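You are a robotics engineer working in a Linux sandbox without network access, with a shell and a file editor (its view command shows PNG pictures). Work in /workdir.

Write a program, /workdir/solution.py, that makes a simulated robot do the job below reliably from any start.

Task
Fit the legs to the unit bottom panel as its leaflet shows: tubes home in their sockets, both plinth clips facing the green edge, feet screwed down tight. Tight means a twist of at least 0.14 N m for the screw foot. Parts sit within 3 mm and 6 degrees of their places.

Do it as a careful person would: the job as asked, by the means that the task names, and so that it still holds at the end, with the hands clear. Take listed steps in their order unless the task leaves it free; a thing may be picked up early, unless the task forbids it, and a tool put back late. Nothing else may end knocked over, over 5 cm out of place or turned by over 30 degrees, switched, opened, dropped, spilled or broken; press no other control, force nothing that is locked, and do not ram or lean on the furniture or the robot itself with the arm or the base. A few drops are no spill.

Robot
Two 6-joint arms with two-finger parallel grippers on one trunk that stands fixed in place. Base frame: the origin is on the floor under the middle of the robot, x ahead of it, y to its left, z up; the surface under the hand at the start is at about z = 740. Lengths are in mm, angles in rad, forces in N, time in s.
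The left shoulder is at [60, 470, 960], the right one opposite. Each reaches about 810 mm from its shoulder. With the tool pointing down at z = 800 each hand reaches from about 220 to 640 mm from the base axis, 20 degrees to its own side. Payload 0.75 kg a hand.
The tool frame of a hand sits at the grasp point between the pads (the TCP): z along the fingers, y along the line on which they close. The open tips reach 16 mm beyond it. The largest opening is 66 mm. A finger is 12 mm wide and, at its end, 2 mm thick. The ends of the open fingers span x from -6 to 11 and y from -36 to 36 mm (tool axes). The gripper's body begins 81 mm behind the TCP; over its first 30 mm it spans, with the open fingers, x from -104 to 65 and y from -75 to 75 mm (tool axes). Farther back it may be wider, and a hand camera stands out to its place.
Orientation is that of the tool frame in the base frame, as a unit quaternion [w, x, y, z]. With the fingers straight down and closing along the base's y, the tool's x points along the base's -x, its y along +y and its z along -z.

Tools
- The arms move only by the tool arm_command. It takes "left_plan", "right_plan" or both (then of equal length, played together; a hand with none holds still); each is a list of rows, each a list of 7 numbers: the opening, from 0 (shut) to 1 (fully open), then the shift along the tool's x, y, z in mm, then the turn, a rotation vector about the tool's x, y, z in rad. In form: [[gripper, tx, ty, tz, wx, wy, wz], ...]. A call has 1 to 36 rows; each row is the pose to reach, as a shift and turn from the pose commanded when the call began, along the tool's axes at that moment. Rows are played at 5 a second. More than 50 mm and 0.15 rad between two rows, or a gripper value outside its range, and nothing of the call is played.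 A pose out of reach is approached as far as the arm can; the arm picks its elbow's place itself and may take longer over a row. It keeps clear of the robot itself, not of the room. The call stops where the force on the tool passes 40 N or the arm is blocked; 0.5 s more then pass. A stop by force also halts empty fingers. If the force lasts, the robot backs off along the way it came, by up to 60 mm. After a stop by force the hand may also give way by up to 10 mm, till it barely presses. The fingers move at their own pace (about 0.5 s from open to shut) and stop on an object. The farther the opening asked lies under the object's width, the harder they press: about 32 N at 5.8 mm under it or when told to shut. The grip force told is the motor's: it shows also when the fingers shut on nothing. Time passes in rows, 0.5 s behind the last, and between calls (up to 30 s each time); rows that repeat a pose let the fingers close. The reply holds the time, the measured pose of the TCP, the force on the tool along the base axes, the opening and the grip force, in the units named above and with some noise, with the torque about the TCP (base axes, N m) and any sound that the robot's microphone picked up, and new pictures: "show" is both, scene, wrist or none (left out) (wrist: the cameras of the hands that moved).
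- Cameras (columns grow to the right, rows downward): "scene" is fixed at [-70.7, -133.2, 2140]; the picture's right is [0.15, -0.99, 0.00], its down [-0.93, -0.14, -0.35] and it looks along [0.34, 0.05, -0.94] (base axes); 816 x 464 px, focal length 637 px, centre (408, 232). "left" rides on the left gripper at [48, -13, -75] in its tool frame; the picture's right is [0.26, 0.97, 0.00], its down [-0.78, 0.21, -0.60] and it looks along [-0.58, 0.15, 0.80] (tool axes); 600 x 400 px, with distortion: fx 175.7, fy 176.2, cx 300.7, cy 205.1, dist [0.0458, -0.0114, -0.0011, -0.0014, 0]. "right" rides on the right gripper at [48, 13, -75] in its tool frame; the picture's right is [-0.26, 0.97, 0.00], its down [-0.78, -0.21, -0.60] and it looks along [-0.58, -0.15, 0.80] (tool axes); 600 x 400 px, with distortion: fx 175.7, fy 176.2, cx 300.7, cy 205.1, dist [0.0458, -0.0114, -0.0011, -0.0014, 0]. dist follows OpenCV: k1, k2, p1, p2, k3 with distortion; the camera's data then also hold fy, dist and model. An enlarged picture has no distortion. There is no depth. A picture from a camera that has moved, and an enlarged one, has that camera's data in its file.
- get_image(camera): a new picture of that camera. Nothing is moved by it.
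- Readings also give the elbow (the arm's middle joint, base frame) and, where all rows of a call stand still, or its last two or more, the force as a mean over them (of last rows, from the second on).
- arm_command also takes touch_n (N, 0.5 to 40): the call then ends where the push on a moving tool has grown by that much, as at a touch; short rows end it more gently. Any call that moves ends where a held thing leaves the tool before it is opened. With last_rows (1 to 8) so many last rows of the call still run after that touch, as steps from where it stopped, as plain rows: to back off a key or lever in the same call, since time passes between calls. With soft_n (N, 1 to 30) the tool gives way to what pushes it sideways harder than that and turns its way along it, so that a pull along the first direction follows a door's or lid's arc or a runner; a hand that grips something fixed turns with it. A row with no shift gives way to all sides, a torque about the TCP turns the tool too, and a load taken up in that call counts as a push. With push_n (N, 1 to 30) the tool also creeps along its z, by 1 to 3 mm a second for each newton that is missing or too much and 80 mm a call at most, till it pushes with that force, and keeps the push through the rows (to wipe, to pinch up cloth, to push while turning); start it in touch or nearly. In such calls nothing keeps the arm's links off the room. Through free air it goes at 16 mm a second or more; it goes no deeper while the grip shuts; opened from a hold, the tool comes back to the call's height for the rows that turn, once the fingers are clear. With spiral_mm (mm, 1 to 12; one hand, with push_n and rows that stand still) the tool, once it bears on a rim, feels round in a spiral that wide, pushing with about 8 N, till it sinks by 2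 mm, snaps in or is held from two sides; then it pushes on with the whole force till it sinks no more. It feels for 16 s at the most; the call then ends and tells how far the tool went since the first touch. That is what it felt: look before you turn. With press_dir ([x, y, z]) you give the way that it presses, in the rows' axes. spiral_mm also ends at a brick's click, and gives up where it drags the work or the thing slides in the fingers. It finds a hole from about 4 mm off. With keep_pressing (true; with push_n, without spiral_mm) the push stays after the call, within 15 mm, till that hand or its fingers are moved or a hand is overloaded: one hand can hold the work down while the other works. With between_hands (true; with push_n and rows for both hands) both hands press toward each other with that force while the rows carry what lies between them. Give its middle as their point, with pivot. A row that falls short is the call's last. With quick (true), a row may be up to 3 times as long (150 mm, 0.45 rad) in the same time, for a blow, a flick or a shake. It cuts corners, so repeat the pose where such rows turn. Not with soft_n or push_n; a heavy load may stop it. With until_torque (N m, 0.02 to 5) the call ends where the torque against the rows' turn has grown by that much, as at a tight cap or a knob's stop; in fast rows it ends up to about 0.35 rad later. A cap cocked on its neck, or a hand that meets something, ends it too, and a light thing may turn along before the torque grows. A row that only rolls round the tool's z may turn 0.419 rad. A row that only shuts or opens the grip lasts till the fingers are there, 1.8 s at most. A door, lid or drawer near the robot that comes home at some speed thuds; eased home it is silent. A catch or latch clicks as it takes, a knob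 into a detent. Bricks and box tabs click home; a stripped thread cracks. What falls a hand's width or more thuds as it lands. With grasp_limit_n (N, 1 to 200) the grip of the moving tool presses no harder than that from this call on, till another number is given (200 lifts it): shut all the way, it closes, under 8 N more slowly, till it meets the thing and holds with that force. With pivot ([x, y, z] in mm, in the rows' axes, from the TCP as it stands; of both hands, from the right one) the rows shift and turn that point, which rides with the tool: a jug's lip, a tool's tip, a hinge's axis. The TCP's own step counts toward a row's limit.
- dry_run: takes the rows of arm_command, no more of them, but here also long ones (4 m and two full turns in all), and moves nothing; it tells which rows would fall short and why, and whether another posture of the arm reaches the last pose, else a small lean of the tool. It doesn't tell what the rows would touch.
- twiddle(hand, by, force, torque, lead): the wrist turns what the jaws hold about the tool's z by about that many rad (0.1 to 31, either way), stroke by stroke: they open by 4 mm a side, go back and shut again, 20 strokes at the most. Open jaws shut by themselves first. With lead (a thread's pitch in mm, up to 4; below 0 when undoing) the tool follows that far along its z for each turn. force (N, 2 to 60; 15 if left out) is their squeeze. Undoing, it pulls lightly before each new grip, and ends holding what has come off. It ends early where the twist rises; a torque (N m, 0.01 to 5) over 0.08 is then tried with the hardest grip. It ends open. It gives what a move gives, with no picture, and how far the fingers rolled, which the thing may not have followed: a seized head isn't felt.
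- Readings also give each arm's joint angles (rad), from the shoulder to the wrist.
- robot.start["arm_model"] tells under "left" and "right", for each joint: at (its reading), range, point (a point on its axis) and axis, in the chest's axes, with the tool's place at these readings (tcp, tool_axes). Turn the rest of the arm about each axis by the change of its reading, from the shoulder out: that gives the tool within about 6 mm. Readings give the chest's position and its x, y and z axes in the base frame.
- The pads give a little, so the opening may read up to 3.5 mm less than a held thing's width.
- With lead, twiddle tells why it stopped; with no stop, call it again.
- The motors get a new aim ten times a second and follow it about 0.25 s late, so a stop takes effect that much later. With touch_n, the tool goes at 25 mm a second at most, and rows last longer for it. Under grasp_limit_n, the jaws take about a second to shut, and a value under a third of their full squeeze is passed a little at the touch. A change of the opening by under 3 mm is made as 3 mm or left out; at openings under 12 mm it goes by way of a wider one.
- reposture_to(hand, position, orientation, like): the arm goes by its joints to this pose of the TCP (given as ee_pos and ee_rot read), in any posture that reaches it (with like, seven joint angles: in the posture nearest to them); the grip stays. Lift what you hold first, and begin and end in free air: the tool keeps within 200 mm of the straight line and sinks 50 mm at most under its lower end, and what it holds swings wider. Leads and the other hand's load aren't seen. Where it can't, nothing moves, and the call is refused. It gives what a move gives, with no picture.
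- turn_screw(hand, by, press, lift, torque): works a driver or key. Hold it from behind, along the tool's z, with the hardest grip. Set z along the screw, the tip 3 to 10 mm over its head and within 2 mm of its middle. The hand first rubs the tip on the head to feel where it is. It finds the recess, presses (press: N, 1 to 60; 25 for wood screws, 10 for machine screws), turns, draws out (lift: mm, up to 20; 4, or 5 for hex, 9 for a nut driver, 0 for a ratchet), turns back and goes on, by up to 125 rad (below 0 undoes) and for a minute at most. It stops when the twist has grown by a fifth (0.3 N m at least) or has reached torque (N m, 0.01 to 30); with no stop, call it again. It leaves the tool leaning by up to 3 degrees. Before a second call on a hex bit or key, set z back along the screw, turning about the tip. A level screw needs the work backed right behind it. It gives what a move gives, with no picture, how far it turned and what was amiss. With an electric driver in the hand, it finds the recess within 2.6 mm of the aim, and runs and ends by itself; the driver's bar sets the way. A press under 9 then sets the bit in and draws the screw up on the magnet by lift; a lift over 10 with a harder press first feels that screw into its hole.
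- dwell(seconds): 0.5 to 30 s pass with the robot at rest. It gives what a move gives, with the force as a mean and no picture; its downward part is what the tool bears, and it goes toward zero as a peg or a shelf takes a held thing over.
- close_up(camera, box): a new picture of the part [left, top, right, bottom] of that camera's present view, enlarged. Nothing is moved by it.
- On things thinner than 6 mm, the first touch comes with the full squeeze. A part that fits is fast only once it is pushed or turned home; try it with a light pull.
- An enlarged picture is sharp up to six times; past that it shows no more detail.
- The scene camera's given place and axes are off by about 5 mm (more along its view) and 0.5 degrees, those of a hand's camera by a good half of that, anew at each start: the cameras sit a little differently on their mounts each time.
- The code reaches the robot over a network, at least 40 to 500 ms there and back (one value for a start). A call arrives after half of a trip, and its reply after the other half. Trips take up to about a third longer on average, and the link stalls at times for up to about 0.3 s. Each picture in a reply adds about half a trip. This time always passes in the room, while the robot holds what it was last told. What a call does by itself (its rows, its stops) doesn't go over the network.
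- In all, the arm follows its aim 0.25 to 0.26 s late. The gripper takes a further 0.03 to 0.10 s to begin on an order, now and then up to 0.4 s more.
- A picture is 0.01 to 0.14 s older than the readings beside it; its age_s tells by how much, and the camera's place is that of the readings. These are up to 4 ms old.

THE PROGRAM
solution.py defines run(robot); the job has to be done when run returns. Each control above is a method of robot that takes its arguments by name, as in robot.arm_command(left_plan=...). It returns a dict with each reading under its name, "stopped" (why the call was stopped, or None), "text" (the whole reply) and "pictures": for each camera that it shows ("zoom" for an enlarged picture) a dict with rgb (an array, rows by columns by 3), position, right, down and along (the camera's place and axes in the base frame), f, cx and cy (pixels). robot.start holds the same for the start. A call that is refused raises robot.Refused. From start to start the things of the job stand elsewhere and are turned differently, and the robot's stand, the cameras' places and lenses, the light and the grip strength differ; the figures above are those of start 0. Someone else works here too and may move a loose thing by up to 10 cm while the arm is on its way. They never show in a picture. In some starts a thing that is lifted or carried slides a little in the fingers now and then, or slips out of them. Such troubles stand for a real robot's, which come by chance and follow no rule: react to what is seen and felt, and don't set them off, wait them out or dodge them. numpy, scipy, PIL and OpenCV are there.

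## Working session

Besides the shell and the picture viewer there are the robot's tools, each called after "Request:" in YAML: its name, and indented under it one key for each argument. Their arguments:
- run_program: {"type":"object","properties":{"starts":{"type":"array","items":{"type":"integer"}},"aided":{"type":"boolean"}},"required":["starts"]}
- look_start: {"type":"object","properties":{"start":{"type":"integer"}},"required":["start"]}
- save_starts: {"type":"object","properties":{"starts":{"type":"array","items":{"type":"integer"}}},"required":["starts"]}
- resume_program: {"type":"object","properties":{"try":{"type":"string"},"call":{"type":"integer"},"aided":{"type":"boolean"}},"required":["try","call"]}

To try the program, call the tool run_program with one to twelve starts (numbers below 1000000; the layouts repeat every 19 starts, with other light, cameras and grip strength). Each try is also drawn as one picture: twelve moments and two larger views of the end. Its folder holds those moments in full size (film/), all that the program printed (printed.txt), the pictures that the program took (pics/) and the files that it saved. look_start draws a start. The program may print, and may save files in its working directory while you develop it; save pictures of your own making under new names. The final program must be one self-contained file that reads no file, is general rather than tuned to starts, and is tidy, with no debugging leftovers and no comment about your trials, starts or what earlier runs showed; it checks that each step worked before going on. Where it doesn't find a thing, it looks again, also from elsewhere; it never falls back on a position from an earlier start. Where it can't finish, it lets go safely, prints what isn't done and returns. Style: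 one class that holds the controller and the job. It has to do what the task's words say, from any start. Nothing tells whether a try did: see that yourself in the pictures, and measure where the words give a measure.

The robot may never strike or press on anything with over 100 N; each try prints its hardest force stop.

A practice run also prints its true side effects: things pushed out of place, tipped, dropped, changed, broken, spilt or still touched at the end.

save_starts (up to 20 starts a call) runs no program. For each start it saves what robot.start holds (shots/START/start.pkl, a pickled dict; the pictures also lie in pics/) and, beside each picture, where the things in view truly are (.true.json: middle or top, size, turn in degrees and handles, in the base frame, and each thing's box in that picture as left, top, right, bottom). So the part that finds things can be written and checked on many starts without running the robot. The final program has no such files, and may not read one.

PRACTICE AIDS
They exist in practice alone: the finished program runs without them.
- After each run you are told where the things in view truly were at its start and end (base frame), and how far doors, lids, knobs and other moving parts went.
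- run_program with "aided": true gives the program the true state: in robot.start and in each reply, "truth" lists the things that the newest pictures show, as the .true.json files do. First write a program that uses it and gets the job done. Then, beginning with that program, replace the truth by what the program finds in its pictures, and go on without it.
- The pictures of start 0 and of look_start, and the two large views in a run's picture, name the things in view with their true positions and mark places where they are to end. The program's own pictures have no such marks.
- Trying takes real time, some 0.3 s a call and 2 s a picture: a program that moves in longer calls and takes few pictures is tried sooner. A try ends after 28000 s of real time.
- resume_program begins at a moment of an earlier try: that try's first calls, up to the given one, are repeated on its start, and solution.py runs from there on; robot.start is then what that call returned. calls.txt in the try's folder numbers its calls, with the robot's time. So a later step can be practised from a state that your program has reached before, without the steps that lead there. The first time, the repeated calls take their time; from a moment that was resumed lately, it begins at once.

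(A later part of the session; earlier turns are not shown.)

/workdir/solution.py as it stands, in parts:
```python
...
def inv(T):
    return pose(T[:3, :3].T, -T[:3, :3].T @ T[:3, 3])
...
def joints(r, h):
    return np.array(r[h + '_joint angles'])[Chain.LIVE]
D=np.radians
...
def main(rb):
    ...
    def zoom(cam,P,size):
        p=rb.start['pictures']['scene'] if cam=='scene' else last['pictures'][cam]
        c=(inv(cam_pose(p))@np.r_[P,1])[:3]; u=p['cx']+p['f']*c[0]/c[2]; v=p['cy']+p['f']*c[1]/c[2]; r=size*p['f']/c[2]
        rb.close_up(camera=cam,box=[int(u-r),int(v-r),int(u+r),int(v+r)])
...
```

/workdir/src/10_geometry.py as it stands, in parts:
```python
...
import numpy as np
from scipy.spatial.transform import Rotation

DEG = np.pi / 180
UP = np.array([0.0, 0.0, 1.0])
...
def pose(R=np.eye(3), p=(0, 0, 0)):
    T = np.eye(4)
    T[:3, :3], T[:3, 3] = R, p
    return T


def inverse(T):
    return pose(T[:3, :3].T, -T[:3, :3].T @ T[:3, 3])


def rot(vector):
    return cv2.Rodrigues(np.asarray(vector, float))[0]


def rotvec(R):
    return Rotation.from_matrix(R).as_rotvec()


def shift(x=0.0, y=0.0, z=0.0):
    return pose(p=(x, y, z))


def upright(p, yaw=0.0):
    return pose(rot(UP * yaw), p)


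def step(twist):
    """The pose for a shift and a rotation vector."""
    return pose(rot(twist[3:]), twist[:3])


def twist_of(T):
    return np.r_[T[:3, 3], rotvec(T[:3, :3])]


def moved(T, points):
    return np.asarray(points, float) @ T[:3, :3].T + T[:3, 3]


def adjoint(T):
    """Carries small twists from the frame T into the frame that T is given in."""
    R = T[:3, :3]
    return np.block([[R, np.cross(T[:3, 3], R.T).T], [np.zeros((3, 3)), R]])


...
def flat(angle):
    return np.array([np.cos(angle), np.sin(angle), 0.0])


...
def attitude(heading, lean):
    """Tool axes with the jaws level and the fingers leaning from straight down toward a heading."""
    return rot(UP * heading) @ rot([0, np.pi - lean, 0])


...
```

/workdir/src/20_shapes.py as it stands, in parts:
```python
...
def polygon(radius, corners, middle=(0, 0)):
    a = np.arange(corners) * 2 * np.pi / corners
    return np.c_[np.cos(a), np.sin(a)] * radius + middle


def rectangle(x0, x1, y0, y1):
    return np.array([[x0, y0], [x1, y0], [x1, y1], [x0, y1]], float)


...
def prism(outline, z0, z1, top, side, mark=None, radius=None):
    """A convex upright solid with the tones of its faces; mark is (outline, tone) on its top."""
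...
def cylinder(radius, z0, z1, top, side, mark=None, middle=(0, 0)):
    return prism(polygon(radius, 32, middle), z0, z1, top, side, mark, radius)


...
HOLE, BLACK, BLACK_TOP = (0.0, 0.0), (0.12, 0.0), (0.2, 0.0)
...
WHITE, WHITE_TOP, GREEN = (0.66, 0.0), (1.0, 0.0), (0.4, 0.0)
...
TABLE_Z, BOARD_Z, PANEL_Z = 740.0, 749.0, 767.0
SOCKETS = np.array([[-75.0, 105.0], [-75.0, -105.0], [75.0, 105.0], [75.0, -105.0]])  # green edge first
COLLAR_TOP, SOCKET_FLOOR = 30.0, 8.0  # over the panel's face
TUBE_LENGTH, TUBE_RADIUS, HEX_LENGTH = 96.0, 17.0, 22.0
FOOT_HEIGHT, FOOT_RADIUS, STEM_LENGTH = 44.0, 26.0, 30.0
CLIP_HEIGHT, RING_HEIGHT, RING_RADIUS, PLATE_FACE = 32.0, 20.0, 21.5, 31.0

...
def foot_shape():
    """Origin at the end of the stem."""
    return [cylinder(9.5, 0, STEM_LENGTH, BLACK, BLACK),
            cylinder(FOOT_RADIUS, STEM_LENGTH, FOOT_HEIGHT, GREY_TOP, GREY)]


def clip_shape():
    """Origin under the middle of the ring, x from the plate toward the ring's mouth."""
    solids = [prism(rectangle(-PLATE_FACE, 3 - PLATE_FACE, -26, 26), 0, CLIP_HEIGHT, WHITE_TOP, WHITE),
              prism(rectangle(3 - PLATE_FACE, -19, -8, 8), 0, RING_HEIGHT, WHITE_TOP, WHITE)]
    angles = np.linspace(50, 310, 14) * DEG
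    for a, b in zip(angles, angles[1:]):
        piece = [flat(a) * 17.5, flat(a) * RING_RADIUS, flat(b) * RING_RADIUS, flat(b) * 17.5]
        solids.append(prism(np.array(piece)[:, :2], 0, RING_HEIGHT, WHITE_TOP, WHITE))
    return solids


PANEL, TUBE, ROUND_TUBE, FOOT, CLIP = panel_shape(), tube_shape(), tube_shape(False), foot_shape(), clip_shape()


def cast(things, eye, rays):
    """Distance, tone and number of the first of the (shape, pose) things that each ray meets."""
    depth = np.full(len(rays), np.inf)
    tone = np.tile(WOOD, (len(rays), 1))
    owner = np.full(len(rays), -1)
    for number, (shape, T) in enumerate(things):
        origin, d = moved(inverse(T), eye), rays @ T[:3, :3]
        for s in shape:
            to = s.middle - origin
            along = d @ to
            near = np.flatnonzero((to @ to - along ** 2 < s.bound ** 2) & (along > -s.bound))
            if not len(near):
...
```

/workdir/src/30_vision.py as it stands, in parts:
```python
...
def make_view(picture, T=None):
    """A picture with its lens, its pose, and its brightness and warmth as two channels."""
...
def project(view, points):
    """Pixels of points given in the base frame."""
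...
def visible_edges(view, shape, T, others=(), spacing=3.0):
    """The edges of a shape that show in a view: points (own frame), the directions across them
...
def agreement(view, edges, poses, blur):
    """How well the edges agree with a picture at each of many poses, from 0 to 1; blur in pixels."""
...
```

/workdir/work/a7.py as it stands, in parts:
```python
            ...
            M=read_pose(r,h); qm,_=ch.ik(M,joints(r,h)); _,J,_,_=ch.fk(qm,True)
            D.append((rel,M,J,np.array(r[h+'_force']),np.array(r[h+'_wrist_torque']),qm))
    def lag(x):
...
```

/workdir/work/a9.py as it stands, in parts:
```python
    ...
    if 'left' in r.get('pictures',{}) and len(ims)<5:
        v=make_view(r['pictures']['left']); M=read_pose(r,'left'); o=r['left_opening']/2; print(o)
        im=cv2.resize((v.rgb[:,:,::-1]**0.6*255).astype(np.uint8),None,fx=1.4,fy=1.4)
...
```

```bash
cd /workdir
python3 - <<'E'
s=open('src/20_shapes.py').read()
a=s.index('def clip_shape'); b=s.index('PANEL, TUBE, ROUND_TUBE')
s=s[:a]+'''def clip_shape():
    """Origin under the middle of the ring, x from the plate toward the ring's mouth."""
    solids = [prism(rectangle(-PLATE_FACE, 3.3 - PLATE_FACE, -25, 25), 0, CLIP_HEIGHT, WHITE_TOP, WHITE),
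              prism(rectangle(3 - PLATE_FACE, -19, -7.6, 7.6), 0, RING_HEIGHT, WHITE_TOP, WHITE)]
    inner = np.linspace(48, 312, 14)
    outer = np.r_[39, inner[1:-1], 321]
    for k in range(13):
        piece = [flat(inner[k] * DEG) * 17.5, flat(outer[k] * DEG) * RING_RADIUS,
                 flat(outer[k + 1] * DEG) * RING_RADIUS, flat(inner[k + 1] * DEG) * 17.5]
        solids.append(prism(np.array(piece)[:, :2], 0, RING_HEIGHT, WHITE_TOP, WHITE))
    return solids


def finger_shape(side):
    """A hull round one finger, with the origin in its pad."""
    corners = np.array([[k * x, side * y, z] for k in (-1, 1) for x, y, z in
                        [(7.5, -0.5, 17), (7.5, 3, 17), (19, -0.5, -36), (19, 20, -32), (30, -0.5, -54),
                         (30, 27, -54), (30, -0.5, -85), (30, 27, -85)]])
    planes = np.unique(ConvexHull(corners).equations.round(5), axis=0)
    return [Record(normals=planes[:, :3], offsets=-planes[:, 3], top=BLACK, side=BLACK, mark=None,
                   middle=np.array([0, side * 12, -40.0]), bound=62)]


FINGERS = {side: finger_shape(side) for side in (-1, 1)}
'''+s[b:]
s=s.replace("32.0, 20.0, 21.5, 31.0","32.0, 19.0, 21.5, 34.4")
open('src/20_shapes.py','w').write(s)
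s=open('src/10_geometry.py').read()
s=s.replace("from scipy.spatial.transform","from scipy.spatial import ConvexHull\nfrom scipy.spatial.transform")
s+='''
def between(A, B, share):
    """The pose that share of the way from A to B."""
    turn = rotvec(A[:3, :3].T @ B[:3, :3])
    return pose(A[:3, :3] @ rot(turn * share), A[:3, 3] + (B[:3, 3] - A[:3, 3]) * share)


def apart(A, B):
    """Distance and angle between two poses."""
    d = twist_of(inverse(A) @ B)
    return np.linalg.norm(d[:3]), np.linalg.norm(d[3:])

'''
open('src/10_geometry.py','w').write(s)
E
cat > src/40_arm.py <<'E'

# ---------------------------------------------------------------- an arm's kinematics

MOVING_JOINTS = [0, 1, 3, 4, 5, 6]
STIFFNESS = np.array([80.0, 80.0, 80.0, 20.0, 20.0, 10.0])  # N m / rad
FRICTION = np.array([0.004, 0.009, 0.008, 0.003, 0.004, 0.006])  # half of each joint's dead band, rad


def make_arm(start, name):
    """An arm's lengths and limits. Its angles are counted as the right arm counts them."""
    model = start["arm_model"][name]
    points = np.array(model["point"])[MOVING_JOINTS]
    sign = np.where([1, 0, 0, 1, 0, 1], np.sign(model["axis"][0][2]), 1.0)
    at = np.array(model["at"])[MOVING_JOINTS] * sign
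    upper = points[2] - points[1]
    arm = Record(name=name, sign=sign, shoulder=points[1] + start["chest position"],
                 upper=np.linalg.norm(upper), bend=np.arctan2(upper @ flat(at[0]), upper[2]) - at[1],
                 fore=np.linalg.norm(points[4] - points[2]), hand=np.linalg.norm(model["tcp"] - points[4]),
                 limits=np.sort(np.array(model["range"])[MOVING_JOINTS] * sign[:, None], 1), q=at)
    arm.mount = inverse(chain(arm, at)[0]) @ make_view(start["pictures"][name]).told
    return arm


def chain(arm, q):
    """The tool's pose at these angles, and a point on each joint's axis with that axis."""
    R1 = rot(UP * q[0])
    elbow = arm.shoulder + arm.upper * R1 @ [np.sin(q[1] + arm.bend), 0, np.cos(q[1] + arm.bend)]
    R4 = R1 @ rot([0, q[1] + q[2], 0]) @ rot(UP * q[3])
    wrist = elbow + arm.fore * R4[:, 2]
    R6 = R4 @ rot([0, q[4], 0]) @ rot(UP * q[5])
    return (pose(R6, wrist + arm.hand * R6[:, 2]), np.array([arm.shoulder, arm.shoulder, elbow, wrist, wrist, wrist]),
            np.array([UP, R1[:, 1], R1[:, 1], R4[:, 2], R4[:, 1], R6[:, 2]]))


def jacobian(arm, q, point):
    _, points, axes = chain(arm, q)
    return np.vstack([np.cross(axes, point - points).T, axes.T])


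def angles_for(arm, T):
    """Joint angles for one or many tool poses, and the reach that is left over (mm)."""
    R = T[..., :3, :3]
    w = T[..., :3, 3] - arm.hand * R[..., 2] - arm.shoulder
    q1, span = np.arctan2(w[..., 1], w[..., 0]), np.linalg.norm(w, axis=-1)
    d = np.clip(span, 20, arm.upper + arm.fore - 0.01)
    rise = np.arctan2(np.hypot(w[..., 0], w[..., 1]), w[..., 2])
    upper = rise - np.arccos((arm.upper ** 2 + d ** 2 - arm.fore ** 2) / (2 * arm.upper * d))
    fore = rise + np.arccos((arm.fore ** 2 + d ** 2 - arm.upper ** 2) / (2 * arm.fore * d))
    c, s, cf, sf = np.cos(q1), np.sin(q1), np.cos(fore), np.sin(fore)
    rows = np.stack([np.stack([c * cf, s * cf, -sf], -1), np.stack([-s, c, 0 * c], -1),
                     np.stack([c * sf, s * sf, cf], -1)], -2)
    W = rows @ R
    q = [q1, upper - arm.bend, fore - upper + arm.bend, np.arctan2(W[..., 1, 2], W[..., 0, 2]),
         np.arccos(np.clip(W[..., 2, 2], -1, 1)), np.arctan2(W[..., 2, 1], -W[..., 2, 0])]
    return np.stack(q, -1), arm.upper + arm.fore - span


def weight_torques(arm, q):
    """Roughly what the arm's own weight asks of each joint, in N m."""
    T, points, axes = chain(arm, q)
    masses = [(1.2, (points[1] + points[2]) / 2, 2), (1.2, (points[2] + points[4]) / 2, 3),
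              (0.9, (points[4] + T[:3, 3]) / 2, 5)]
    return sum(kg * (np.cross(at - points, -0.0098 * UP) * axes).sum(1) * (np.arange(6) < carried)
               for kg, at, carried in masses)

E
cat > src/50_control.py <<'E'

class Trouble(Exception):
    """A step did not work out."""


class LegFitter:
    """Drives both arms and fits the legs.

    The motors' readings are a few degrees off, so a Kalman filter learns each arm's joint offsets and
    camera mount from every sight of the panel. All poses are true poses in the frame so found.
    """

    OFFSETS, MOUNT, SAG, LOCAL = slice(0, 6), slice(6, 12), slice(12, 18), slice(18, 24)
    SCENE, PANEL, RISE = slice(48, 54), slice(54, 57), 57
    LOCAL_ERROR = np.array([0.6] * 3 + [0.003] * 3)

    def __init__(self, robot):
        self.robot = robot
        self.arms = [make_arm(robot.start, name) for name in ("left", "right")]
        for k, arm in enumerate(self.arms):
            arm.states = slice(24 * k, 24 * k + 24)
            arm.held, arm.grip, arm.lag, arm.way = None, 1.0, np.zeros(6), np.zeros(6)
            arm.sent = chain(arm, arm.q)[0]
        own = np.r_[0.015, 0.012, 0.012, 0.03, 0.03, 0.03, [2.5] * 3, [0.005] * 3,
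                    1e-5, 0.001, 0.002, 0.003, 0.003, 1e-5, self.LOCAL_ERROR]
        self.state = np.zeros(58)
        self.doubt = np.diag(np.r_[own, own, 5, 5, 10, [0.01] * 3, 30, 30, 0.2, 3] ** 2)
        self.panel, self.fitted, self.sounds = None, [], []
        self.note(robot.start)

    # ------------------------------------------------------------ where the hands truly are

    def note(self, reply):
        """Takes in the readings of a reply."""
        self.reply = reply
        for arm in self.arms:
            q = np.array(reply[arm.name + "_joint angles"])[MOVING_JOINTS] * arm.sign
            before, now = chain(arm, arm.q)[0], chain(arm, q)[0]
            J = jacobian(arm, q, now[:3, 3])[:3]
            arm.q = q + J.T @ np.linalg.solve(J @ J.T + 5e4 * np.eye(3), reply[arm.name + "_ee_pos"] - now[:3, 3])
            arm.opening, arm.force = reply[arm.name + "_opening"], np.array(reply[arm.name + "_force"])
            arm.torque = np.array(reply[arm.name + "_wrist_torque"])
            distance, angle = apart(before, now)
            kept = np.exp(-distance / 150 - angle / 0.8)
            k = np.arange(58)[arm.states][self.LOCAL]
            self.state[k] *= kept
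            self.doubt[k] *= kept
            self.doubt[:, k] *= kept
            self.doubt[k, k] += (1 - kept ** 2) * self.LOCAL_ERROR ** 2

    def tool(self, arm, q=None):
        q, own = arm.q if q is None else q, self.state[arm.states]
        true_angles = q + own[self.OFFSETS] + own[self.SAG] * weight_torques(arm, q)
        return shift(z=self.state[self.RISE]) @ chain(arm, true_angles)[0] @ step(own[self.LOCAL])

    def mount(self, arm):
        return arm.mount @ step(self.state[arm.states][self.MOUNT])

    def motor_angles(self, arm, T):
        """The readings at which the tool truly has the pose T."""
        own = self.state[arm.states]
        q, _ = angles_for(arm, shift(z=-self.state[self.RISE]) @ T @ inverse(step(own[self.LOCAL])))
        return q - own[self.OFFSETS] - own[self.SAG] * weight_torques(arm, q)

    def in_hand(self, arm):
        """The held part's pose in the tool frame. It is kept relative to the camera that saw it."""
        return self.mount(arm) @ arm.held.from_camera

    # ------------------------------------------------------------ pictures

    def view_of(self, picture, arm=None):
        view = make_view(picture)
        view.arm = arm
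        if arm is not None:
            view.q, view.opening = angles_for(arm, view.told @ inverse(arm.mount))[0], arm.opening
        return self.placed(view)

    def placed(self, view):
        """Gives a view the camera pose that is now believed."""
        if view.arm is None:
            view.T = shift(z=self.state[self.RISE]) @ view.told @ step(self.state[self.SCENE])
        else:
            tool = self.tool(view.arm, view.q)
            view.T = tool @ self.mount(view.arm)
            view.screens = [(FINGERS[k], tool @ shift(y=k * view.opening / 2)) for k in (-1, 1)]
        return view

    def picture(self, arm=None):
        """A new view from an arm's camera, or from the scene camera."""
        name = arm.name if arm else "scene"
        return self.view_of(self.robot.get_image(camera=name)["pictures"][name], arm)

    def close_up(self, view, points):
        """An enlarged view of these points, or None where they are out of the picture."""
        pixels = project(view, np.asarray(points))
        low, high = np.maximum(pixels.min(0) - 4, 0), np.minimum(pixels.max(0) + 4, view.size)
        if (high - low).min() < 8:
            return None
        box = [int(v) for v in (*low, *high)]
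        reply = self.robot.close_up(camera=view.arm.name if view.arm else "scene", box=box)
        return self.view_of(reply["pictures"]["zoom"], view.arm)

    def panel_influence(self, view):
        """How each state shifts the panel, as a twist in its own frame, in this view."""
        H = np.zeros((6, 58))
        H[2, self.RISE] = 1
        if view.arm is None:
            H[:, self.SCENE] = adjoint(view.T)
        else:
            J = jacobian(view.arm, view.q, np.zeros(3))
            H[:, view.arm.states] = np.hstack([J, adjoint(view.T), J * weight_torques(view.arm, view.q),
                                               adjoint(self.tool(view.arm, view.q))])
        H = -adjoint(inverse(self.panel)) @ H
        H[[0, 1, 5], self.PANEL] = np.eye(3)
        return H

    def assembly(self):
        """The panel with the tubes that are home in it, as one shape."""
        return PANEL + [solid for k in self.fitted for solid in SEATED_TUBES[k]]

    def sight_panel(self, views, others=()):
        """Fits the panel in views from one place and corrects the filter. Tells whether it was seen."""
        H, shape = self.panel_influence(views[0]), self.assembly()
        spread = H @ self.doubt @ H.T + np.diag([0.1] * 3 + [3e-4] * 3) ** 2
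        edges = visible_edges(views[0], shape, self.panel, others, 8.0)
        if len(edges.points) < 25:
            return False
        draws = np.random.default_rng(0).standard_normal((600, 6)) @ np.linalg.cholesky(spread).T
        guesses = [self.panel] + [self.panel @ step(d) for d in draws[:40]]
        pixels = np.array([project(views[0], moved(T, edges.points)) for T in guesses])
        unsure = np.median(np.linalg.norm(pixels - pixels[0], axis=2))
        starts = [self.panel]
        if unsure > 3:
            guesses += [self.panel @ step(1.3 * d) for d in draws]
            starts = [guesses[k] for k in np.argsort(-agreement(views[0], edges, guesses, min(unsure / 3, 3)))[:3]]
        fits = [fit(views[:1], shape, self.panel, spread, others, (8, 4, 2) if unsure > 3 else (5, 2), 4.0, T)
                for T in starts]
        best = max(fits, key=lambda f: f.share)
        if len(views) > 1:
            best = fit(views, shape, self.panel, spread, others, (6, 3), 2.5, best.T)
        if best.share < 0.55 or best.seen < 40:
            return False
        change = self.doubt @ H.T @ np.linalg.solve(spread, twist_of(inverse(self.panel) @ best.T))
        gain = best.information @ np.linalg.inv(np.eye(6) + spread @ best.information)
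        self.doubt -= self.doubt @ H.T @ gain @ H @ self.doubt
        self.doubt = (self.doubt + self.doubt.T) / 2
        self.state += change
        self.panel = self.panel @ upright([*change[self.PANEL][:2], 0], change[self.PANEL][2])
        for view in views:
            self.placed(view)
        return True

    # ------------------------------------------------------------ moving

    def play(self, arm, poses, grips=None, **options):
        """Sends commanded tool poses as rows, in as many calls as it takes."""
        grips = [arm.grip] * len(poses) if grips is None else grips
        longest = 3 if options.get("quick") else 1
        rows, last = [], arm.sent
        for T, grip in zip(poses, grips):
            distance, angle = apart(last, T)
            count = int(max(distance / 49, angle / 0.147) / longest) + 1
            rows += [(between(last, T, (k + 1) / count), grip) for k in range(count)]
            last = T
        show = options.pop("show", None)
        while rows:
            count = len(rows) if len(rows) <= 36 else min(36, len(rows) // 2)
            if inverse(arm.sent)[:3, :3].ravel() @ rows[count - 1][0][:3, :3].T.ravel() < -0.5:
                count = max(1, count // 2)
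            now, rows = rows[:count], rows[count:]
            plan = [[float(grip), *map(float, twist_of(inverse(arm.sent) @ T))] for T, grip in now]
            extra = {"show": show} if show and not rows else {}
            self.note(self.robot.arm_command(**{arm.name + "_plan": plan}, **options, **extra))
            arm.sent, arm.grip = now[-1]
            if self.reply["stopped"]:
                arm.sent = chain(arm, arm.q - self.droop(arm, arm.q))[0]
                return False
        return True

    def droop(self, arm, q):
        """Where in the middle of its dead band each joint rests, relative to its command."""
        return arm.lag + 0.0012 * weight_torques(arm, q) * [0, 1, 0, 0, 0, 0]

    def aim(self, arm, q, force=None):
        """The pose to command so that the motors come to rest at q, pressing with a force."""
        command = q - self.droop(arm, q) + arm.way * FRICTION
        if force is not None:
            command = command + jacobian(arm, q, chain(arm, q)[0][:3, 3])[:3].T @ force / 1000 / STIFFNESS
        return chain(arm, command)[0]

    def move(self, arm, waypoints, grip=None, pace=1.0, hold=0, **options):
        """Takes the tool through true poses, allowing for friction. Tells whether it went unstopped."""
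        last, q, poses = self.tool(arm), arm.q, []
        for T in waypoints:
            distance, angle = apart(last, T)
            count = int(max(distance / 44, angle / 0.13) / pace) + 1
            for k in range(count):
                before, q = q, self.motor_angles(arm, between(last, T, (k + 1) / count))
                arm.way = np.clip(arm.way + (q - before) / 0.002, -1, 1)
                poses.append(self.aim(arm, q))
            last = T
        poses += poses[-1:] * hold
        return self.play(arm, poses, None if grip is None else [grip] * len(poses), **options)

    def settle(self, arm, T, level=0.5, height=1.5, point=(0, 0, 0), tries=5):
        """Brings a point of the tool to within so many mm of where it is at the pose T."""
        for attempt in range(tries + 1):
            now = self.tool(arm)
            miss = moved(T, point) - moved(now, point)
            if np.hypot(*miss[:2]) < level and abs(miss[2]) < height and apart(now, T)[1] < 0.015:
                return True
            if attempt == tries:
                return False
            error = self.motor_angles(arm, T) - arm.q
            way = np.where(np.abs(error) > [4e-4, 6e-4, 6e-4, 0.002, 0.001, 0.004], np.sign(error), 0)
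            change = np.where(way != 0, error + (way - arm.way) * FRICTION * 0.8, 0)
            arm.way = np.where(way != 0, way, arm.way)
            self.play(arm, [chain(arm, angles_for(arm, arm.sent)[0] + change)[0]])

    def take_posture(self, arm, T):
        """Goes to a pose by the joints, which also makes the commanded pose known again."""
        q = self.motor_angles(arm, T)
        goal = chain(arm, q)[0]
        x, y, z, w = Rotation.from_matrix(goal[:3, :3]).as_quat()
        self.note(self.robot.reposture_to(hand=arm.name, position=goal[:3, 3].tolist(), orientation=[w, x, y, z],
                                          like=np.insert(q * arm.sign, 2, 0).tolist()))
        arm.sent, arm.way = goal, np.zeros(6)

E
cat >> src/20_shapes.py <<'E'
E
python3 - <<'E'
s=open('src/20_shapes.py').read()
s=s.replace('''foot_shape(), clip_shape()
''','''foot_shape(), clip_shape()
SEATED_TUBES = [[cylinder(TUBE_RADIUS, COLLAR_TOP, SOCKET_FLOOR + TUBE_LENGTH, BLACK_TOP, BLACK,
                          (polygon(11, 32, at), HOLE), at)] for at in SOCKETS]
''')
open('src/20_shapes.py','w').write(s)
E
cat > work/devtail.py <<'E'

import pickle, time, traceback
np.set_printoptions(precision=1,suppress=True,linewidth=200)
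_LOG=open('log.txt','w')
def log(*a):
    print(*a,file=_LOG); _LOG.flush()
class Rec:
    def __init__(s, robot):
        s.r = robot; s.start = robot.start; s.Refused = robot.Refused; s.log = [('start', {}, robot.start, None)]; s.job=None; s.truth=robot.start.get('truth')
    def __getattr__(s, n):
        f = getattr(s.r, n)
        def g(**k):
            snap=s.job and dict(sent=[a.sent.copy() for a in s.job.arms],state=s.job.state.copy(),panel=s.job.panel)
            r = f(**k); s.log.append((n, k, r, snap))
            if r.get('truth'): s.truth=r['truth']
            if r.get('stopped'): log('   #%d STOPPED'%(len(s.log)-1),r['stopped'])
            for key in r:
                if 'sound' in key or 'heard' in key: log('   #%d'%(len(s.log)-1),key,r[key])
            return r
        return g
    def save(s):
        pickle.dump(s.log, open('log.pkl', 'wb'))
def true_panel(things):
    t=[t for t in things if t['name']=='unit bottom panel'][0]
    return upright([*t['centre'][:2],PANEL_Z],(t['yaw']+90)*DEG)
def run(robot):
    rb=Rec(robot)
    try: experiment(rb)
    except Exception: log(traceback.format_exc()); print(traceback.format_exc()[-600:])
    finally: rb.save()
E
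cat > work/build.sh <<'E'
#!/bin/bash
cd /workdir; cat src/[0-8]*.py work/devtail.py "$@" > solution.py; python3 -m py_compile solution.py
E
chmod +x work/build.sh
cat > work/e3.py <<'E'
def experiment(rb):
    J=LegFitter(rb); rb.job=J; L,R=J.arms
    J.panel=true_panel(rb.start['truth'])@upright([5,-4,0],0.01); P=J.panel[:3,3]
    def rep(tag,a,T=None):
        qc=angles_for(a,a.sent)[0]
        log(tag,len(rb.log)-1,'t',J.reply['time_s'],'miss',None if T is None else (J.tool(a)[:3,3]-T[:3,3]),'lag',((a.q-qc)*1000).round(),'way',a.way,'tau',weight_torques(a,a.q)[1:5],'F',a.force,a.torque*10)
    J.take_posture(R,pose(attitude(0,0),[300,-480,1020])); rep('post',R)
    J.take_posture(L,pose(attitude(-1,-0.2),P+[-100,200,200])); rep('post',L); log(J.reply['text'][:200])
    for dx,dy,z,hd,t in [(-100,200,200,-60,-10),(-40,120,130,-90,0),(-60,100,130,0,0),(20,20,130,-45,40),(20,20,110,-85,40),(20,20,130,-5,40),(-100,300,200,-20,0)]:
        T=pose(attitude(hd*DEG,t*DEG),P+[dx,dy,z]); J.move(L,[T]); rep('move',L,T)
        v=J.picture(L); p0=J.tool(L); t0=time.time(); ok=J.sight_panel([v]); log('  sight',ok,round(time.time()-t0,2),twist_of(inverse(p0)@J.tool(L))*[1,1,1,57,57,57],J.panel[:3,3])
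        for k in range(5):
            if J.settle(L,T,tries=1): rep('  ok',L,T); break
            rep('  settle',L,T)
    for hd,t,dx,dy in ((-45,40,0,0),(-50,0,-60,40)):
        T=pose(attitude(hd*DEG,t*DEG),P+[dx,dy,130]); J.move(L,[T],grip=0)
        T=pose(attitude(hd*DEG,t*DEG),P+[dx,dy,25]); J.move(L,[T]); S=L.sent
        for d in (10,20,30,40,55,70,40,20,0):
            ok=J.play(L,[shift(z=-d)@S]*2); rep('press %d'%d,L,T)
            if not ok: break
        if t==0:
            J.note(rb.arm_command(left_plan=[[0,0,0,0,0,0,0]]*12,push_n=15)); rep('push_n',L,T); log(J.reply['text'][-400:])
            J.note(rb.arm_command(left_plan=[[0,0,0,0,0,0,0]]*2)); rep('after',L,T)
        J.move(L,[shift(z=100)@T]); rep('up',L,shift(z=100)@T)
E
work/build.sh work/e3.py
```

```text
(no output)
```

Request:
run_program:
  starts: [0]
  aided: true

```text
start 0: the program ran to its end; ended at 71 s after 68 calls; force stops 2, the hardest at 40 N; side effects: none; picture: runs/006_start0/film.png
truly, at the start (base frame, mm): unit bottom panel middle [425.0, -23.0, 773.0], turned -90.0 degrees; leg tube middle [542.0, 307.0, 797.0], turned 64.0 degrees; leg tube middle [405.0, 202.0, 797.0], turned -90.0 degrees; leg tube middle [409.0, 335.0, 797.0], turned -166.0 degrees; leg tube middle [515.0, 364.0, 797.0], turned 95.0 degrees; plinth clip middle [330.0, 310.0, 765.0], turned -143.0 degrees; plinth clip middle [332.0, 218.0, 765.0], turned -155.0 degrees; screw foot middle [285.0, -290.0, 771.0], turned 4.0 degrees; screw foot middle [415.0, -410.0, 771.0], turned -111.0 degrees; screw foot middle [512.0, -260.0, 771.0], turned 7.0 degrees; screw foot middle [504.0, -403.0, 771.0], turned 79.0 degrees; unit legs kit board middle [415.0, -23.0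, 758.0], turned -90.0 degrees; unit legs leaflet middle [682.0, 87.0, 873.0], turned -90.0 degrees
truly, at the end (base frame, mm): unit bottom panel middle [425.0, -23.0, 773.0], turned -90.0 degrees; leg tube middle [542.0, 307.0, 797.0], turned 64.0 degrees; leg tube middle [405.0, 202.0, 797.0], turned -90.0 degrees; leg tube middle [410.0, 335.0, 797.0], turned -166.0 degrees; leg tube middle [515.0, 364.0, 797.0], turned 95.0 degrees; plinth clip middle [330.0, 309.0, 765.0], turned -143.0 degrees; plinth clip middle [332.0, 217.0, 765.0], turned -155.0 degrees; screw foot middle [285.0, -291.0, 771.0], turned 4.0 degrees; screw foot middle [415.0, -410.0, 771.0], turned -111.0 degrees; screw foot middle [512.0, -260.0, 771.0], turned 7.0 degrees; screw foot middle [504.0, -403.0, 771.0], turned 79.0 degrees; unit legs kit board middle [416.0, -23.0, 758.0], turned -90.0 degrees; unit legs leaflet middle [682.0, 87.0, 873.0], turned -90.0 degrees
```

```bash
cd /workdir; cat $(ls -d runs/* | tail -1)/log.txt
```

```text
post 1 t 1.9 miss None lag [ 5. 16. -2.  0.  5.  3.] way [0. 0. 0. 0. 0. 0.] tau [ 3.   4.3 -0.  -0. ] F [ 3.8 -0.5  2. ] [ 0.1  0.4 -0.5]
post 2 t 3.4 miss None lag [-4.  9.  2. -2. -2. -6.] way [0. 0. 0. 0. 0. 0.] tau [ 8.1  4.1 -0.  -0.2] F [-0.9  0.3  1.5] [-0.4 -0.8  0.9]
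time_s: 3.4
left_ee_pos: [328.2, 171.7, 962.8]
left_ee_rot: [-0.092, 0.475, 0.874, 0.048]
left_force: [-0.9, 0.3, 1.5]
left_wrist_torque: [-0.04, -0.08, 0.09]
left_opening: 66.0
left_finger_force: 0.0
move 3 t 4.2 miss [-1.5  0.3 -7. ] lag [-6. 31. -1. -4.  1. -9.] way [ 1. -1.  1.  1. -1.  1.] tau [ 8.   4.1 -0.  -0.2] F [ 4.3 -6.4 -0.7] [-0.1  0.2  0.9]
  sight True 0.32 [ 6.1 -3.1  0.3  1.1  1.7 -0.1] [416.2 -25.5 767. ]
  settle 5 t 5.5 miss [-0.9  1.5 -0. ] lag [-6. 28. 17. -2.  3. -2.] way [ 1. -1. -1.  1. -1.  1.] tau [ 7.9  4.2 -0.  -0.1] F [-0.3 -0.5 -2.6] [0.3 0.9 0.5]
  settle 6 t 6.3 miss [ 0.3 -0.5  1.3] lag [-5. 11. 16.  1.  1.  4.] way [ 1.  1. -1. -1. -1. -1.] tau [ 7.9  4.2 -0.  -0.1] F [-3.9  3.5 -2.5] [-0.3  0.3 -1. ]
  settle 7 t 7.1 miss [-0.8  0.2  1.1] lag [ 1. 10.  1.  1.  0.  4.] way [-1.  1.  1. -1.  1. -1.] tau [ 7.9  4.2 -0.  -0.1] F [-0.5  1.4  0.6] [-0.7  0.2 -0.3]
  settle 8 t 7.9 miss [ 0.3 -1.   0.5] lag [1. 9. 0. 1. 3. 4.] way [-1.  1.  1. -1. -1. -1.] tau [ 8.   4.2 -0.  -0.1] F [-0.2 -0.5  1.8] [ 0.7 -0.1 -0.6]
  ok 9 t 8.7 miss [-0.5 -0.2 -0.5] lag [ 1. 11. -0.  1. -1.  4.] way [-1.  1.  1. -1.  1. -1.] tau [ 8.   4.2 -0.  -0.1] F [-1.5  1.5  0. ] [-0.5 -0.3 -0.3]
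move 10 t 10.3 miss [-1.4  2.3 -4.1] lag [-4.  6. 17.  4.  4. -3.] way [ 1.  1. -1. -1. -1.  1.] tau [ 9.9  4.2 -0.   0. ] F [-6.   5.3 -0.4] [0.7 0.2 0.8]
  sight True 0.29 [ 0.6 -0.5 -0.5  0.1  0.2 -0.7] [418.2 -25.2 767. ]
  settle 12 t 11.5 miss [ 1.5 -0.9  1. ] lag [-3. 24.  7.  2.  9. -3.] way [ 1. -1. -1. -1. -1.  1.] tau [ 9.9  4.3 -0.   0. ] F [-3.3  2.8 -2.2] [-0.2 -0.7  0.6]
  settle 13 t 12.3 miss [ 0.3 -0.2 -1.9] lag [ 5. 28. -7.  0.  6. -1.] way [-1. -1.  1. -1. -1.  1.] tau [ 9.9  4.3 -0.   0. ] F [ 3.2 -3.7 -0.2] [-0.5 -0.3  0.9]
  settle 14 t 13.1 miss [-0.3  1.8 -3.3] lag [ 6. 33. -2. -3.  1. -1.] way [-1. -1.  1.  1.  1.  1.] tau [ 9.9  4.3 -0.   0. ] F [ 6.1 -5.6 -0.6] [-0.6  0.1  0.9]
  settle 15 t 13.9 miss [ 0.6  1.7 -0.6] lag [ 7. 31. 15.  2. -1. -1.] way [-1. -1. -1.  1.  1.  1.] tau [ 9.9  4.3 -0.   0. ] F [ 2.7 -2.3 -1.8] [0.2 0.8 0. ]
  settle 16 t 14.7 miss [-0.6  0.5 -0.2] lag [ 8. 15. 19.  4. -2.  1.] way [-1.  1. -1. -1.  1.  1.] tau [ 9.9  4.3 -0.   0. ] F [-3.7  3.6 -1.9] [ 0.  -0.8  0.3]
move 17 t 17.9 miss [-0.9  3.7 -5.8] lag [ 7.  8. 19. -2. -4.  8.] way [-1.   1.  -1.   0.8  1.  -1. ] tau [10.   4.2 -0.   0. ] F [-3.6  5.4  0.1] [ 0.2  0.2 -0.7]
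  sight True 0.31 [-0.  -0.1  0.2 -0.   0.   0.6] [418.2 -27.  767. ]
  settle 19 t 19.1 miss [-0.8  0.5 -2.5] lag [ 5. 29. 17. -0.  1.  4.] way [-1.  -1.  -1.   0.8  1.  -1. ] tau [10.   4.3 -0.   0. ] F [-1.4  2.4 -1.9] [-0.2  0.3 -0.7]
  settle 20 t 19.9 miss [-0.5 -1.5 -1.7] lag [-4. 34.  1.  3.  6.  4.] way [ 1. -1.  1. -1. -1. -1.] tau [10.   4.3 -0.   0. ] F [ 3.8 -4.2 -1.6] [ 0.7  0.2 -1. ]
  settle 21 t 20.7 miss [-1.  -0.9 -1.1] lag [-6. 34.  4.  3. -6. -7.] way [ 1. -1.  1. -1.  1.  1.] tau [10.   4.3 -0.   0. ] F [ 5.1 -7.4 -1.3] [0.8 0.2 0.8]
  settle 22 t 21.5 miss [-1.1  1.   1. ] lag [-5. 32. 16.  0.  3. -2.] way [ 1. -1. -1. -1.  1.  1.] tau [10.   4.3 -0.   0. ] F [ 1.2 -1.5 -2.2] [ 0.8 -0.1  0.6]
  settle 23 t 22.3 miss [ 1.8 -0.4  1. ] lag [ 2. 16.  2. -1.  5. -0.] way [-1.  1.  1.  1. -1.  1.] tau [10.   4.3 -0.   0. ] F [0.3 0.1 0.9] [0.2 0.6 0.3]
move 24 t 24.5 miss [-2.4  3.1 -7. ] lag [ -5.   7.   3.  10.   7. -18.] way [ 1.  1.  1. -1. -1.  1.] tau [10.3  4.5 -0.1  0.6] F [-0.4 -1.1  2.1] [0.3 0.5 0.2]
  sight True 0.04 [-1.4  0.1 -0.8  0.  -0.  -0.2] [418.2 -27.4 767. ]
  settle 26 t 25.5 miss [-1.2  0.1 -3.5] lag [-5. 26. 18.  2.  6. -4.] way [ 1. -1. -1. -1. -1.  1.] tau [10.3  4.6 -0.1  0.6] F [-3.3  1.9 -1.8] [1.2 0.8 0.6]
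  settle 27 t 26.3 miss [-0.   0.9 -1.3] lag [-4. 28. 14. -8. 12. 13.] way [ 1. -1. -1.  1.  1. -1.] tau [10.3  4.6 -0.1  0.6] F [-1.   1.3 -2.4] [-0.4 -0.8 -0.6]
  settle 28 t 27.1 miss [ 1.3 -0.5 -1.1] lag [ 3. 32.  2. -4.  7.  6.] way [-1. -1.  1.  1. -1. -1.] tau [10.3  4.6 -0.1  0.6] F [ 5.3 -6.7 -1.2] [1.  0.4 0.1]
  settle 29 t 27.9 miss [-0.6  1.  -2.7] lag [ 4. 34. 17. -6.  3.  0.] way [-1. -1. -1. -1.  1.  1.] tau [10.3  4.6 -0.1  0.6] F [ 0.1 -0.9 -4. ] [-0.5 -0.1  0.2]
  settle 30 t 28.7 miss [ 0.6 -0.4 -0.2] lag [  5.  37.  13. -16.  11.  16.] way [-1. -1. -1.  1. -1. -1.] tau [10.3  4.6 -0.1  0.6] F [ 0.1 -0.3 -3. ] [-0.5  0.2  0. ]
move 31 t 30.5 miss [-2.8  3.1 -7.7] lag [ -6.   7.  23.  13.  -8. -14.] way [ 1.  1. -1. -1.  1.  1.] tau [10.8  4.4  0.3  0.2] F [-6.7  4.6  1.5] [ 0.1 -0.6  0.2]
  sight True 0.03 [-0.7 -0.4 -0.4  0.1 -0.1 -0. ] [418.2 -26.9 767. ]
  settle 33 t 31.4 miss [-1.3 -0.4  0.2] lag [-5. 22. 20.  8.  1. -6.] way [ 1. -1. -1. -1.  1.  1.] tau [10.8  4.5  0.3  0.2] F [-3.   1.5 -1. ] [ 0.1 -0.4  0.3]
  settle 34 t 32.2 miss [0.8 0.2 0. ] lag [-5. 24.  3.  7.  9.  3.] way [ 1. -1.  1.  1. -1. -1.] tau [10.8  4.5  0.3  0.3] F [-1.5  1.2  0. ] [ 0.   0.4 -1.1]
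  settle 35 t 33.0 miss [ 1.8 -1.2  1.3] lag [ 3. 26.  0.  2.  4.  3.] way [-1. -1.  1. -1. -1. -1.] tau [10.9  4.5  0.3  0.3] F [ 3.8 -3.2 -0.2] [ 1.   0.8 -0.3]
  settle 36 t 33.8 miss [-0.3  1.8 -3.1] lag [ 4. 27.  6. -0. -4.  1.] way [-1. -1.  1.  1.  1. -1.] tau [10.8  4.5  0.3  0.2] F [ 6.  -4.2 -0.3] [-0.2 -0.4  0.6]
  settle 37 t 34.7 miss [-1.   1.1 -1.6] lag [ 5. 28. 20.  4.  2.  4.] way [-1. -1. -1. -1.  1. -1.] tau [10.8  4.5  0.3  0.2] F [-1.2  1.7 -0.9] [-0.3 -1.   0.5]
move 38 t 37.5 miss [-2.6  3.6 -7.9] lag [  5.   4.  30.  -6. -11.   5.] way [-1.  1. -1.  1.  1. -1.] tau [11.1  4.5 -0.4  0.2] F [-4.4  8.2  0.5] [ 0.   0.3 -0.2]
  sight True 0.04 [-0.2  0.1 -0.1  0.  -0.1  0.1] [417.6 -26.6 767. ]
  settle 40 t 38.5 miss [ 0.7  0.2 -0.6] lag [ 6. 10. 21. -8. -3.  5.] way [-1.  1. -1.  1.  1. -1.] tau [11.2  4.6 -0.4  0.2] F [-3.8  7.9  0. ] [ 0.   0.1 -0.4]
  settle 41 t 39.3 miss [ 0.6 -1.6 -1.1] lag [  7.  30.  -0. -12.   2.   5.] way [-1. -1.  1.  1. -1. -1.] tau [11.2  4.6 -0.4  0.2] F [ 4.2 -7.  -0.9] [0.3 0.2 0.9]
  settle 42 t 40.1 miss [-0.4  1.8 -4.8] lag [ 6. 37.  4. -6. -1.  2.] way [-1. -1.  1.  1.  1. -1.] tau [11.1  4.5 -0.4  0.2] F [ 5.5 -8.3 -1.3] [-0.4  0.4 -0.6]
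  settle 43 t 40.9 miss [-1.5 -0.3 -2.1] lag [-2. 38. 20. -4.  3. -5.] way [ 1. -1. -1. -1. -1.  1.] tau [11.1  4.5 -0.4  0.2] F [-0.3  0.2 -2.9] [0.5 0.  0.6]
  ok 44 t 41.7 miss [-0.1  0.3  1.2] lag [-4. 37. 18. -4.  4. -3.] way [ 1. -1. -1.  1.  1.  1.] tau [11.1  4.6 -0.4  0.2] F [-0.2  0.8 -2.8] [-1.   0.5  0.2]
move 45 t 43.9 miss [ 0.   5.3 -4.2] lag [ 7. 22.  1.  6. -3.  0.] way [ 1. -1.  1. -1.  1.  1.] tau [ 5.6  4.2 -0.   0. ] F [ 4.4 -3.4  0.2] [-0.1 -0.7  0.4]
  sight True 0.04 [-1.8 -0.5 -0.9  0.  -0.2 -0.1] [418.3 -27.6 767. ]
  settle 47 t 44.9 miss [-1.7 -0.3  0.1] lag [12. 17. 19.  2.  2. 16.] way [-1. -1. -1. -1. -1. -1.] tau [ 5.5  4.2 -0.   0. ] F [ 1.1 -0.1 -1.6] [ 0.3  0.8 -0.5]
  settle 48 t 45.8 miss [-1.2  0.4 -0.2] lag [ 4. -0. 23. -2. -4. 13.] way [ 1.  1. -1.  1.  1. -1.] tau [ 5.5  4.2 -0.   0. ] F [-4.2  3.3 -1.7] [-0.6 -0.4 -0.9]
  settle 49 t 46.5 miss [-0.8  0.2 -0.2] lag [ 3.  1. 22. -2.  1. 11.] way [ 1.  1. -1.  1.  1. -1.] tau [ 5.5  4.2 -0.   0. ] F [-3.9  2.1 -0.9] [ 0.2  0.9 -0.8]
  settle 50 t 47.3 miss [ 1.4 -1.1 -0. ] lag [ 1. 16.  8.  0.  0.  0.] way [ 1. -1.  1.  1. -1.  1.] tau [ 5.5  4.2 -0.   0. ] F [ 2.  -2.2 -1. ] [0.8 0.3 0.5]
  settle 51 t 48.2 miss [-2.  -0.2  0.1] lag [-1. 17.  7.  2.  2.  0.] way [ 1. -1.  1. -1.  1.  1.] tau [ 5.5  4.2 -0.   0. ] F [ 0.7 -2.  -0.4] [ 0.  -0.4  0.1]
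press 10 54 t 53.0 miss [ 0.  -0.8 -5.2] lag [-1. -5.  2. -5.  7. 10.] way [-0.2  1.  -0.1  1.  -1.  -1. ] tau [10.8  4.  -0.1  0.5] F [-4.2  8.2 11.6] [ 1.4  0.2 -0.2]
press 20 55 t 54.0 miss [ 2.6 -4.7 -5.3] lag [ -1. -17.  -1.   8.   0.  -2.] way [-0.2  1.  -0.1  1.  -1.  -1. ] tau [10.9  4.  -0.1  0.5] F [-4.1  7.3 16.1] [1.2 0.1 0. ]
press 30 56 t 55.0 miss [ 5.  -8.8 -5.6] lag [ -1. -29.  -7.  -2.  -3.   7.] way [-0.2  1.  -0.1  1.  -1.  -1. ] tau [11.   4.  -0.1  0.4] F [-6.3  9.  21.7] [1.6 0.5 0.1]
press 40 57 t 56.0 miss [  7.5 -12.7  -5.9] lag [ -1. -41. -12. -12.  -6.  20.] way [-0.2  1.  -0.1  1.  -1.  -1. ] tau [11.   4.1 -0.1  0.4] F [-7.6 11.3 27.4] [ 1.6  0.1 -0.2]
   #58 STOPPED stopped in row 2 (left hand): the force on the tool passed its limit at 40 N (the readings are from after the stop); the commanded pose is now the measured one
press 55 58 t 57.1 miss [  9.4 -16.3  -5.1] lag [ 0. 13.  0.  0. -0. -0.] way [-0.2  1.  -0.1  1.  -1.  -1. ] tau [11.1  4.1 -0.1  0.4] F [ 0.2 -2.3 -0.3] [-0.1 -0.4  0.2]
up 59 t 58.3 miss [-3.8  2.7 -5.5] lag [ -6.  18.  30.   4. -14.  -7.] way [ 1. -1. -1. -1.  1.  1.] tau [10.4  4.5 -0.1  0.5] F [ 0.  -0.6 -3.2] [-0.4  0.   0.1]
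press 10 62 t 62.4 miss [-1.5  1.5 -8.2] lag [ 5. -7.  9. -2. -2. 10.] way [-1.  1.  1. -1. -1. -1.] tau [11.3  4.1 -0.   0. ] F [ 1.2 -0.5  6.2] [ 0.8  0.9 -0.6]
press 20 63 t 63.3 miss [-1.3  1.3 -8.4] lag [  5. -24.   7.  -2.  15.  11.] way [-1.  1.  1. -1. -1. -1.] tau [11.3  4.1 -0.   0. ] F [-6.5 12.1 16.2] [ 1.5  0.9 -0.7]
press 30 64 t 64.3 miss [-1.1  1.2 -8.6] lag [  5. -41.   5.  -2.  34.  11.] way [-1.  1.  1. -1. -1. -1.] tau [11.3  4.1 -0.   0. ] F [-10.9  17.1  27. ] [ 4.6  2.9 -0.8]
   #65 STOPPED stopped in row 2 (left hand): the force on the tool passed its limit at 40 N (the readings are from after the stop); the commanded pose is now the measured one
press 40 65 t 65.4 miss [-1.4  1.5 -8.2] lag [ 0. 14.  0.  0.  0.  0.] way [-1.  1.  1. -1. -1. -1.] tau [11.3  4.1 -0.   0. ] F [-2.6  2.7  0.7] [ 0.3 -0.2  0.2]
push_n 66 t 68.4 miss [-0.6  0.3 -8.2] lag [ 0. 14. -1. -1. -6.  0.] way [-1.  1.  1. -1. -1. -1.] tau [11.3  4.1 -0.   0. ] F [-8.7 11.9 16.3] [2.5 1.1 0.2]
right_wrist_torque: [-0.02, 0.03, -0.04]
right_opening: 66.0
right_finger_force: 0.0
right_joint angles: [-0.04, -0.375, 0.0, 2.098, 0.0, 1.436, -0.04]
right_elbow: [5.9, -468.1, 1261.1]
left joints allow a turn about the tool's z of: [3.142, -2.967]
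chest position: [-0.3, 0.1, 960.0]
chest axes: [[1.0, 0.0, 0.0003], [0.0, 1.0, -0.0002], [-0.0003, 0.0002, 1.0]]
stops so far: 2, the hardest at 40 N
after 67 t 69.4 miss [-0.5  0.3 -8.2] lag [ 0. 14. -1. -1. -6.  0.] way [-1.  1.  1. -1. -1. -1.] tau [11.3  4.1 -0.   0. ] F [-8.7 13.2 16.6] [ 2.2  0.6 -0.1]
up 68 t 70.6 miss [  0.7   0.9 -22.4] lag [  5.  45.  42.  -1. -53.   5.] way [-1. -1. -1.  1.  1. -1.] tau [11.2  4.4 -0.   0. ] F [-0.1 -0.2 -2.3] [-0.2  0.3 -0.2]
```

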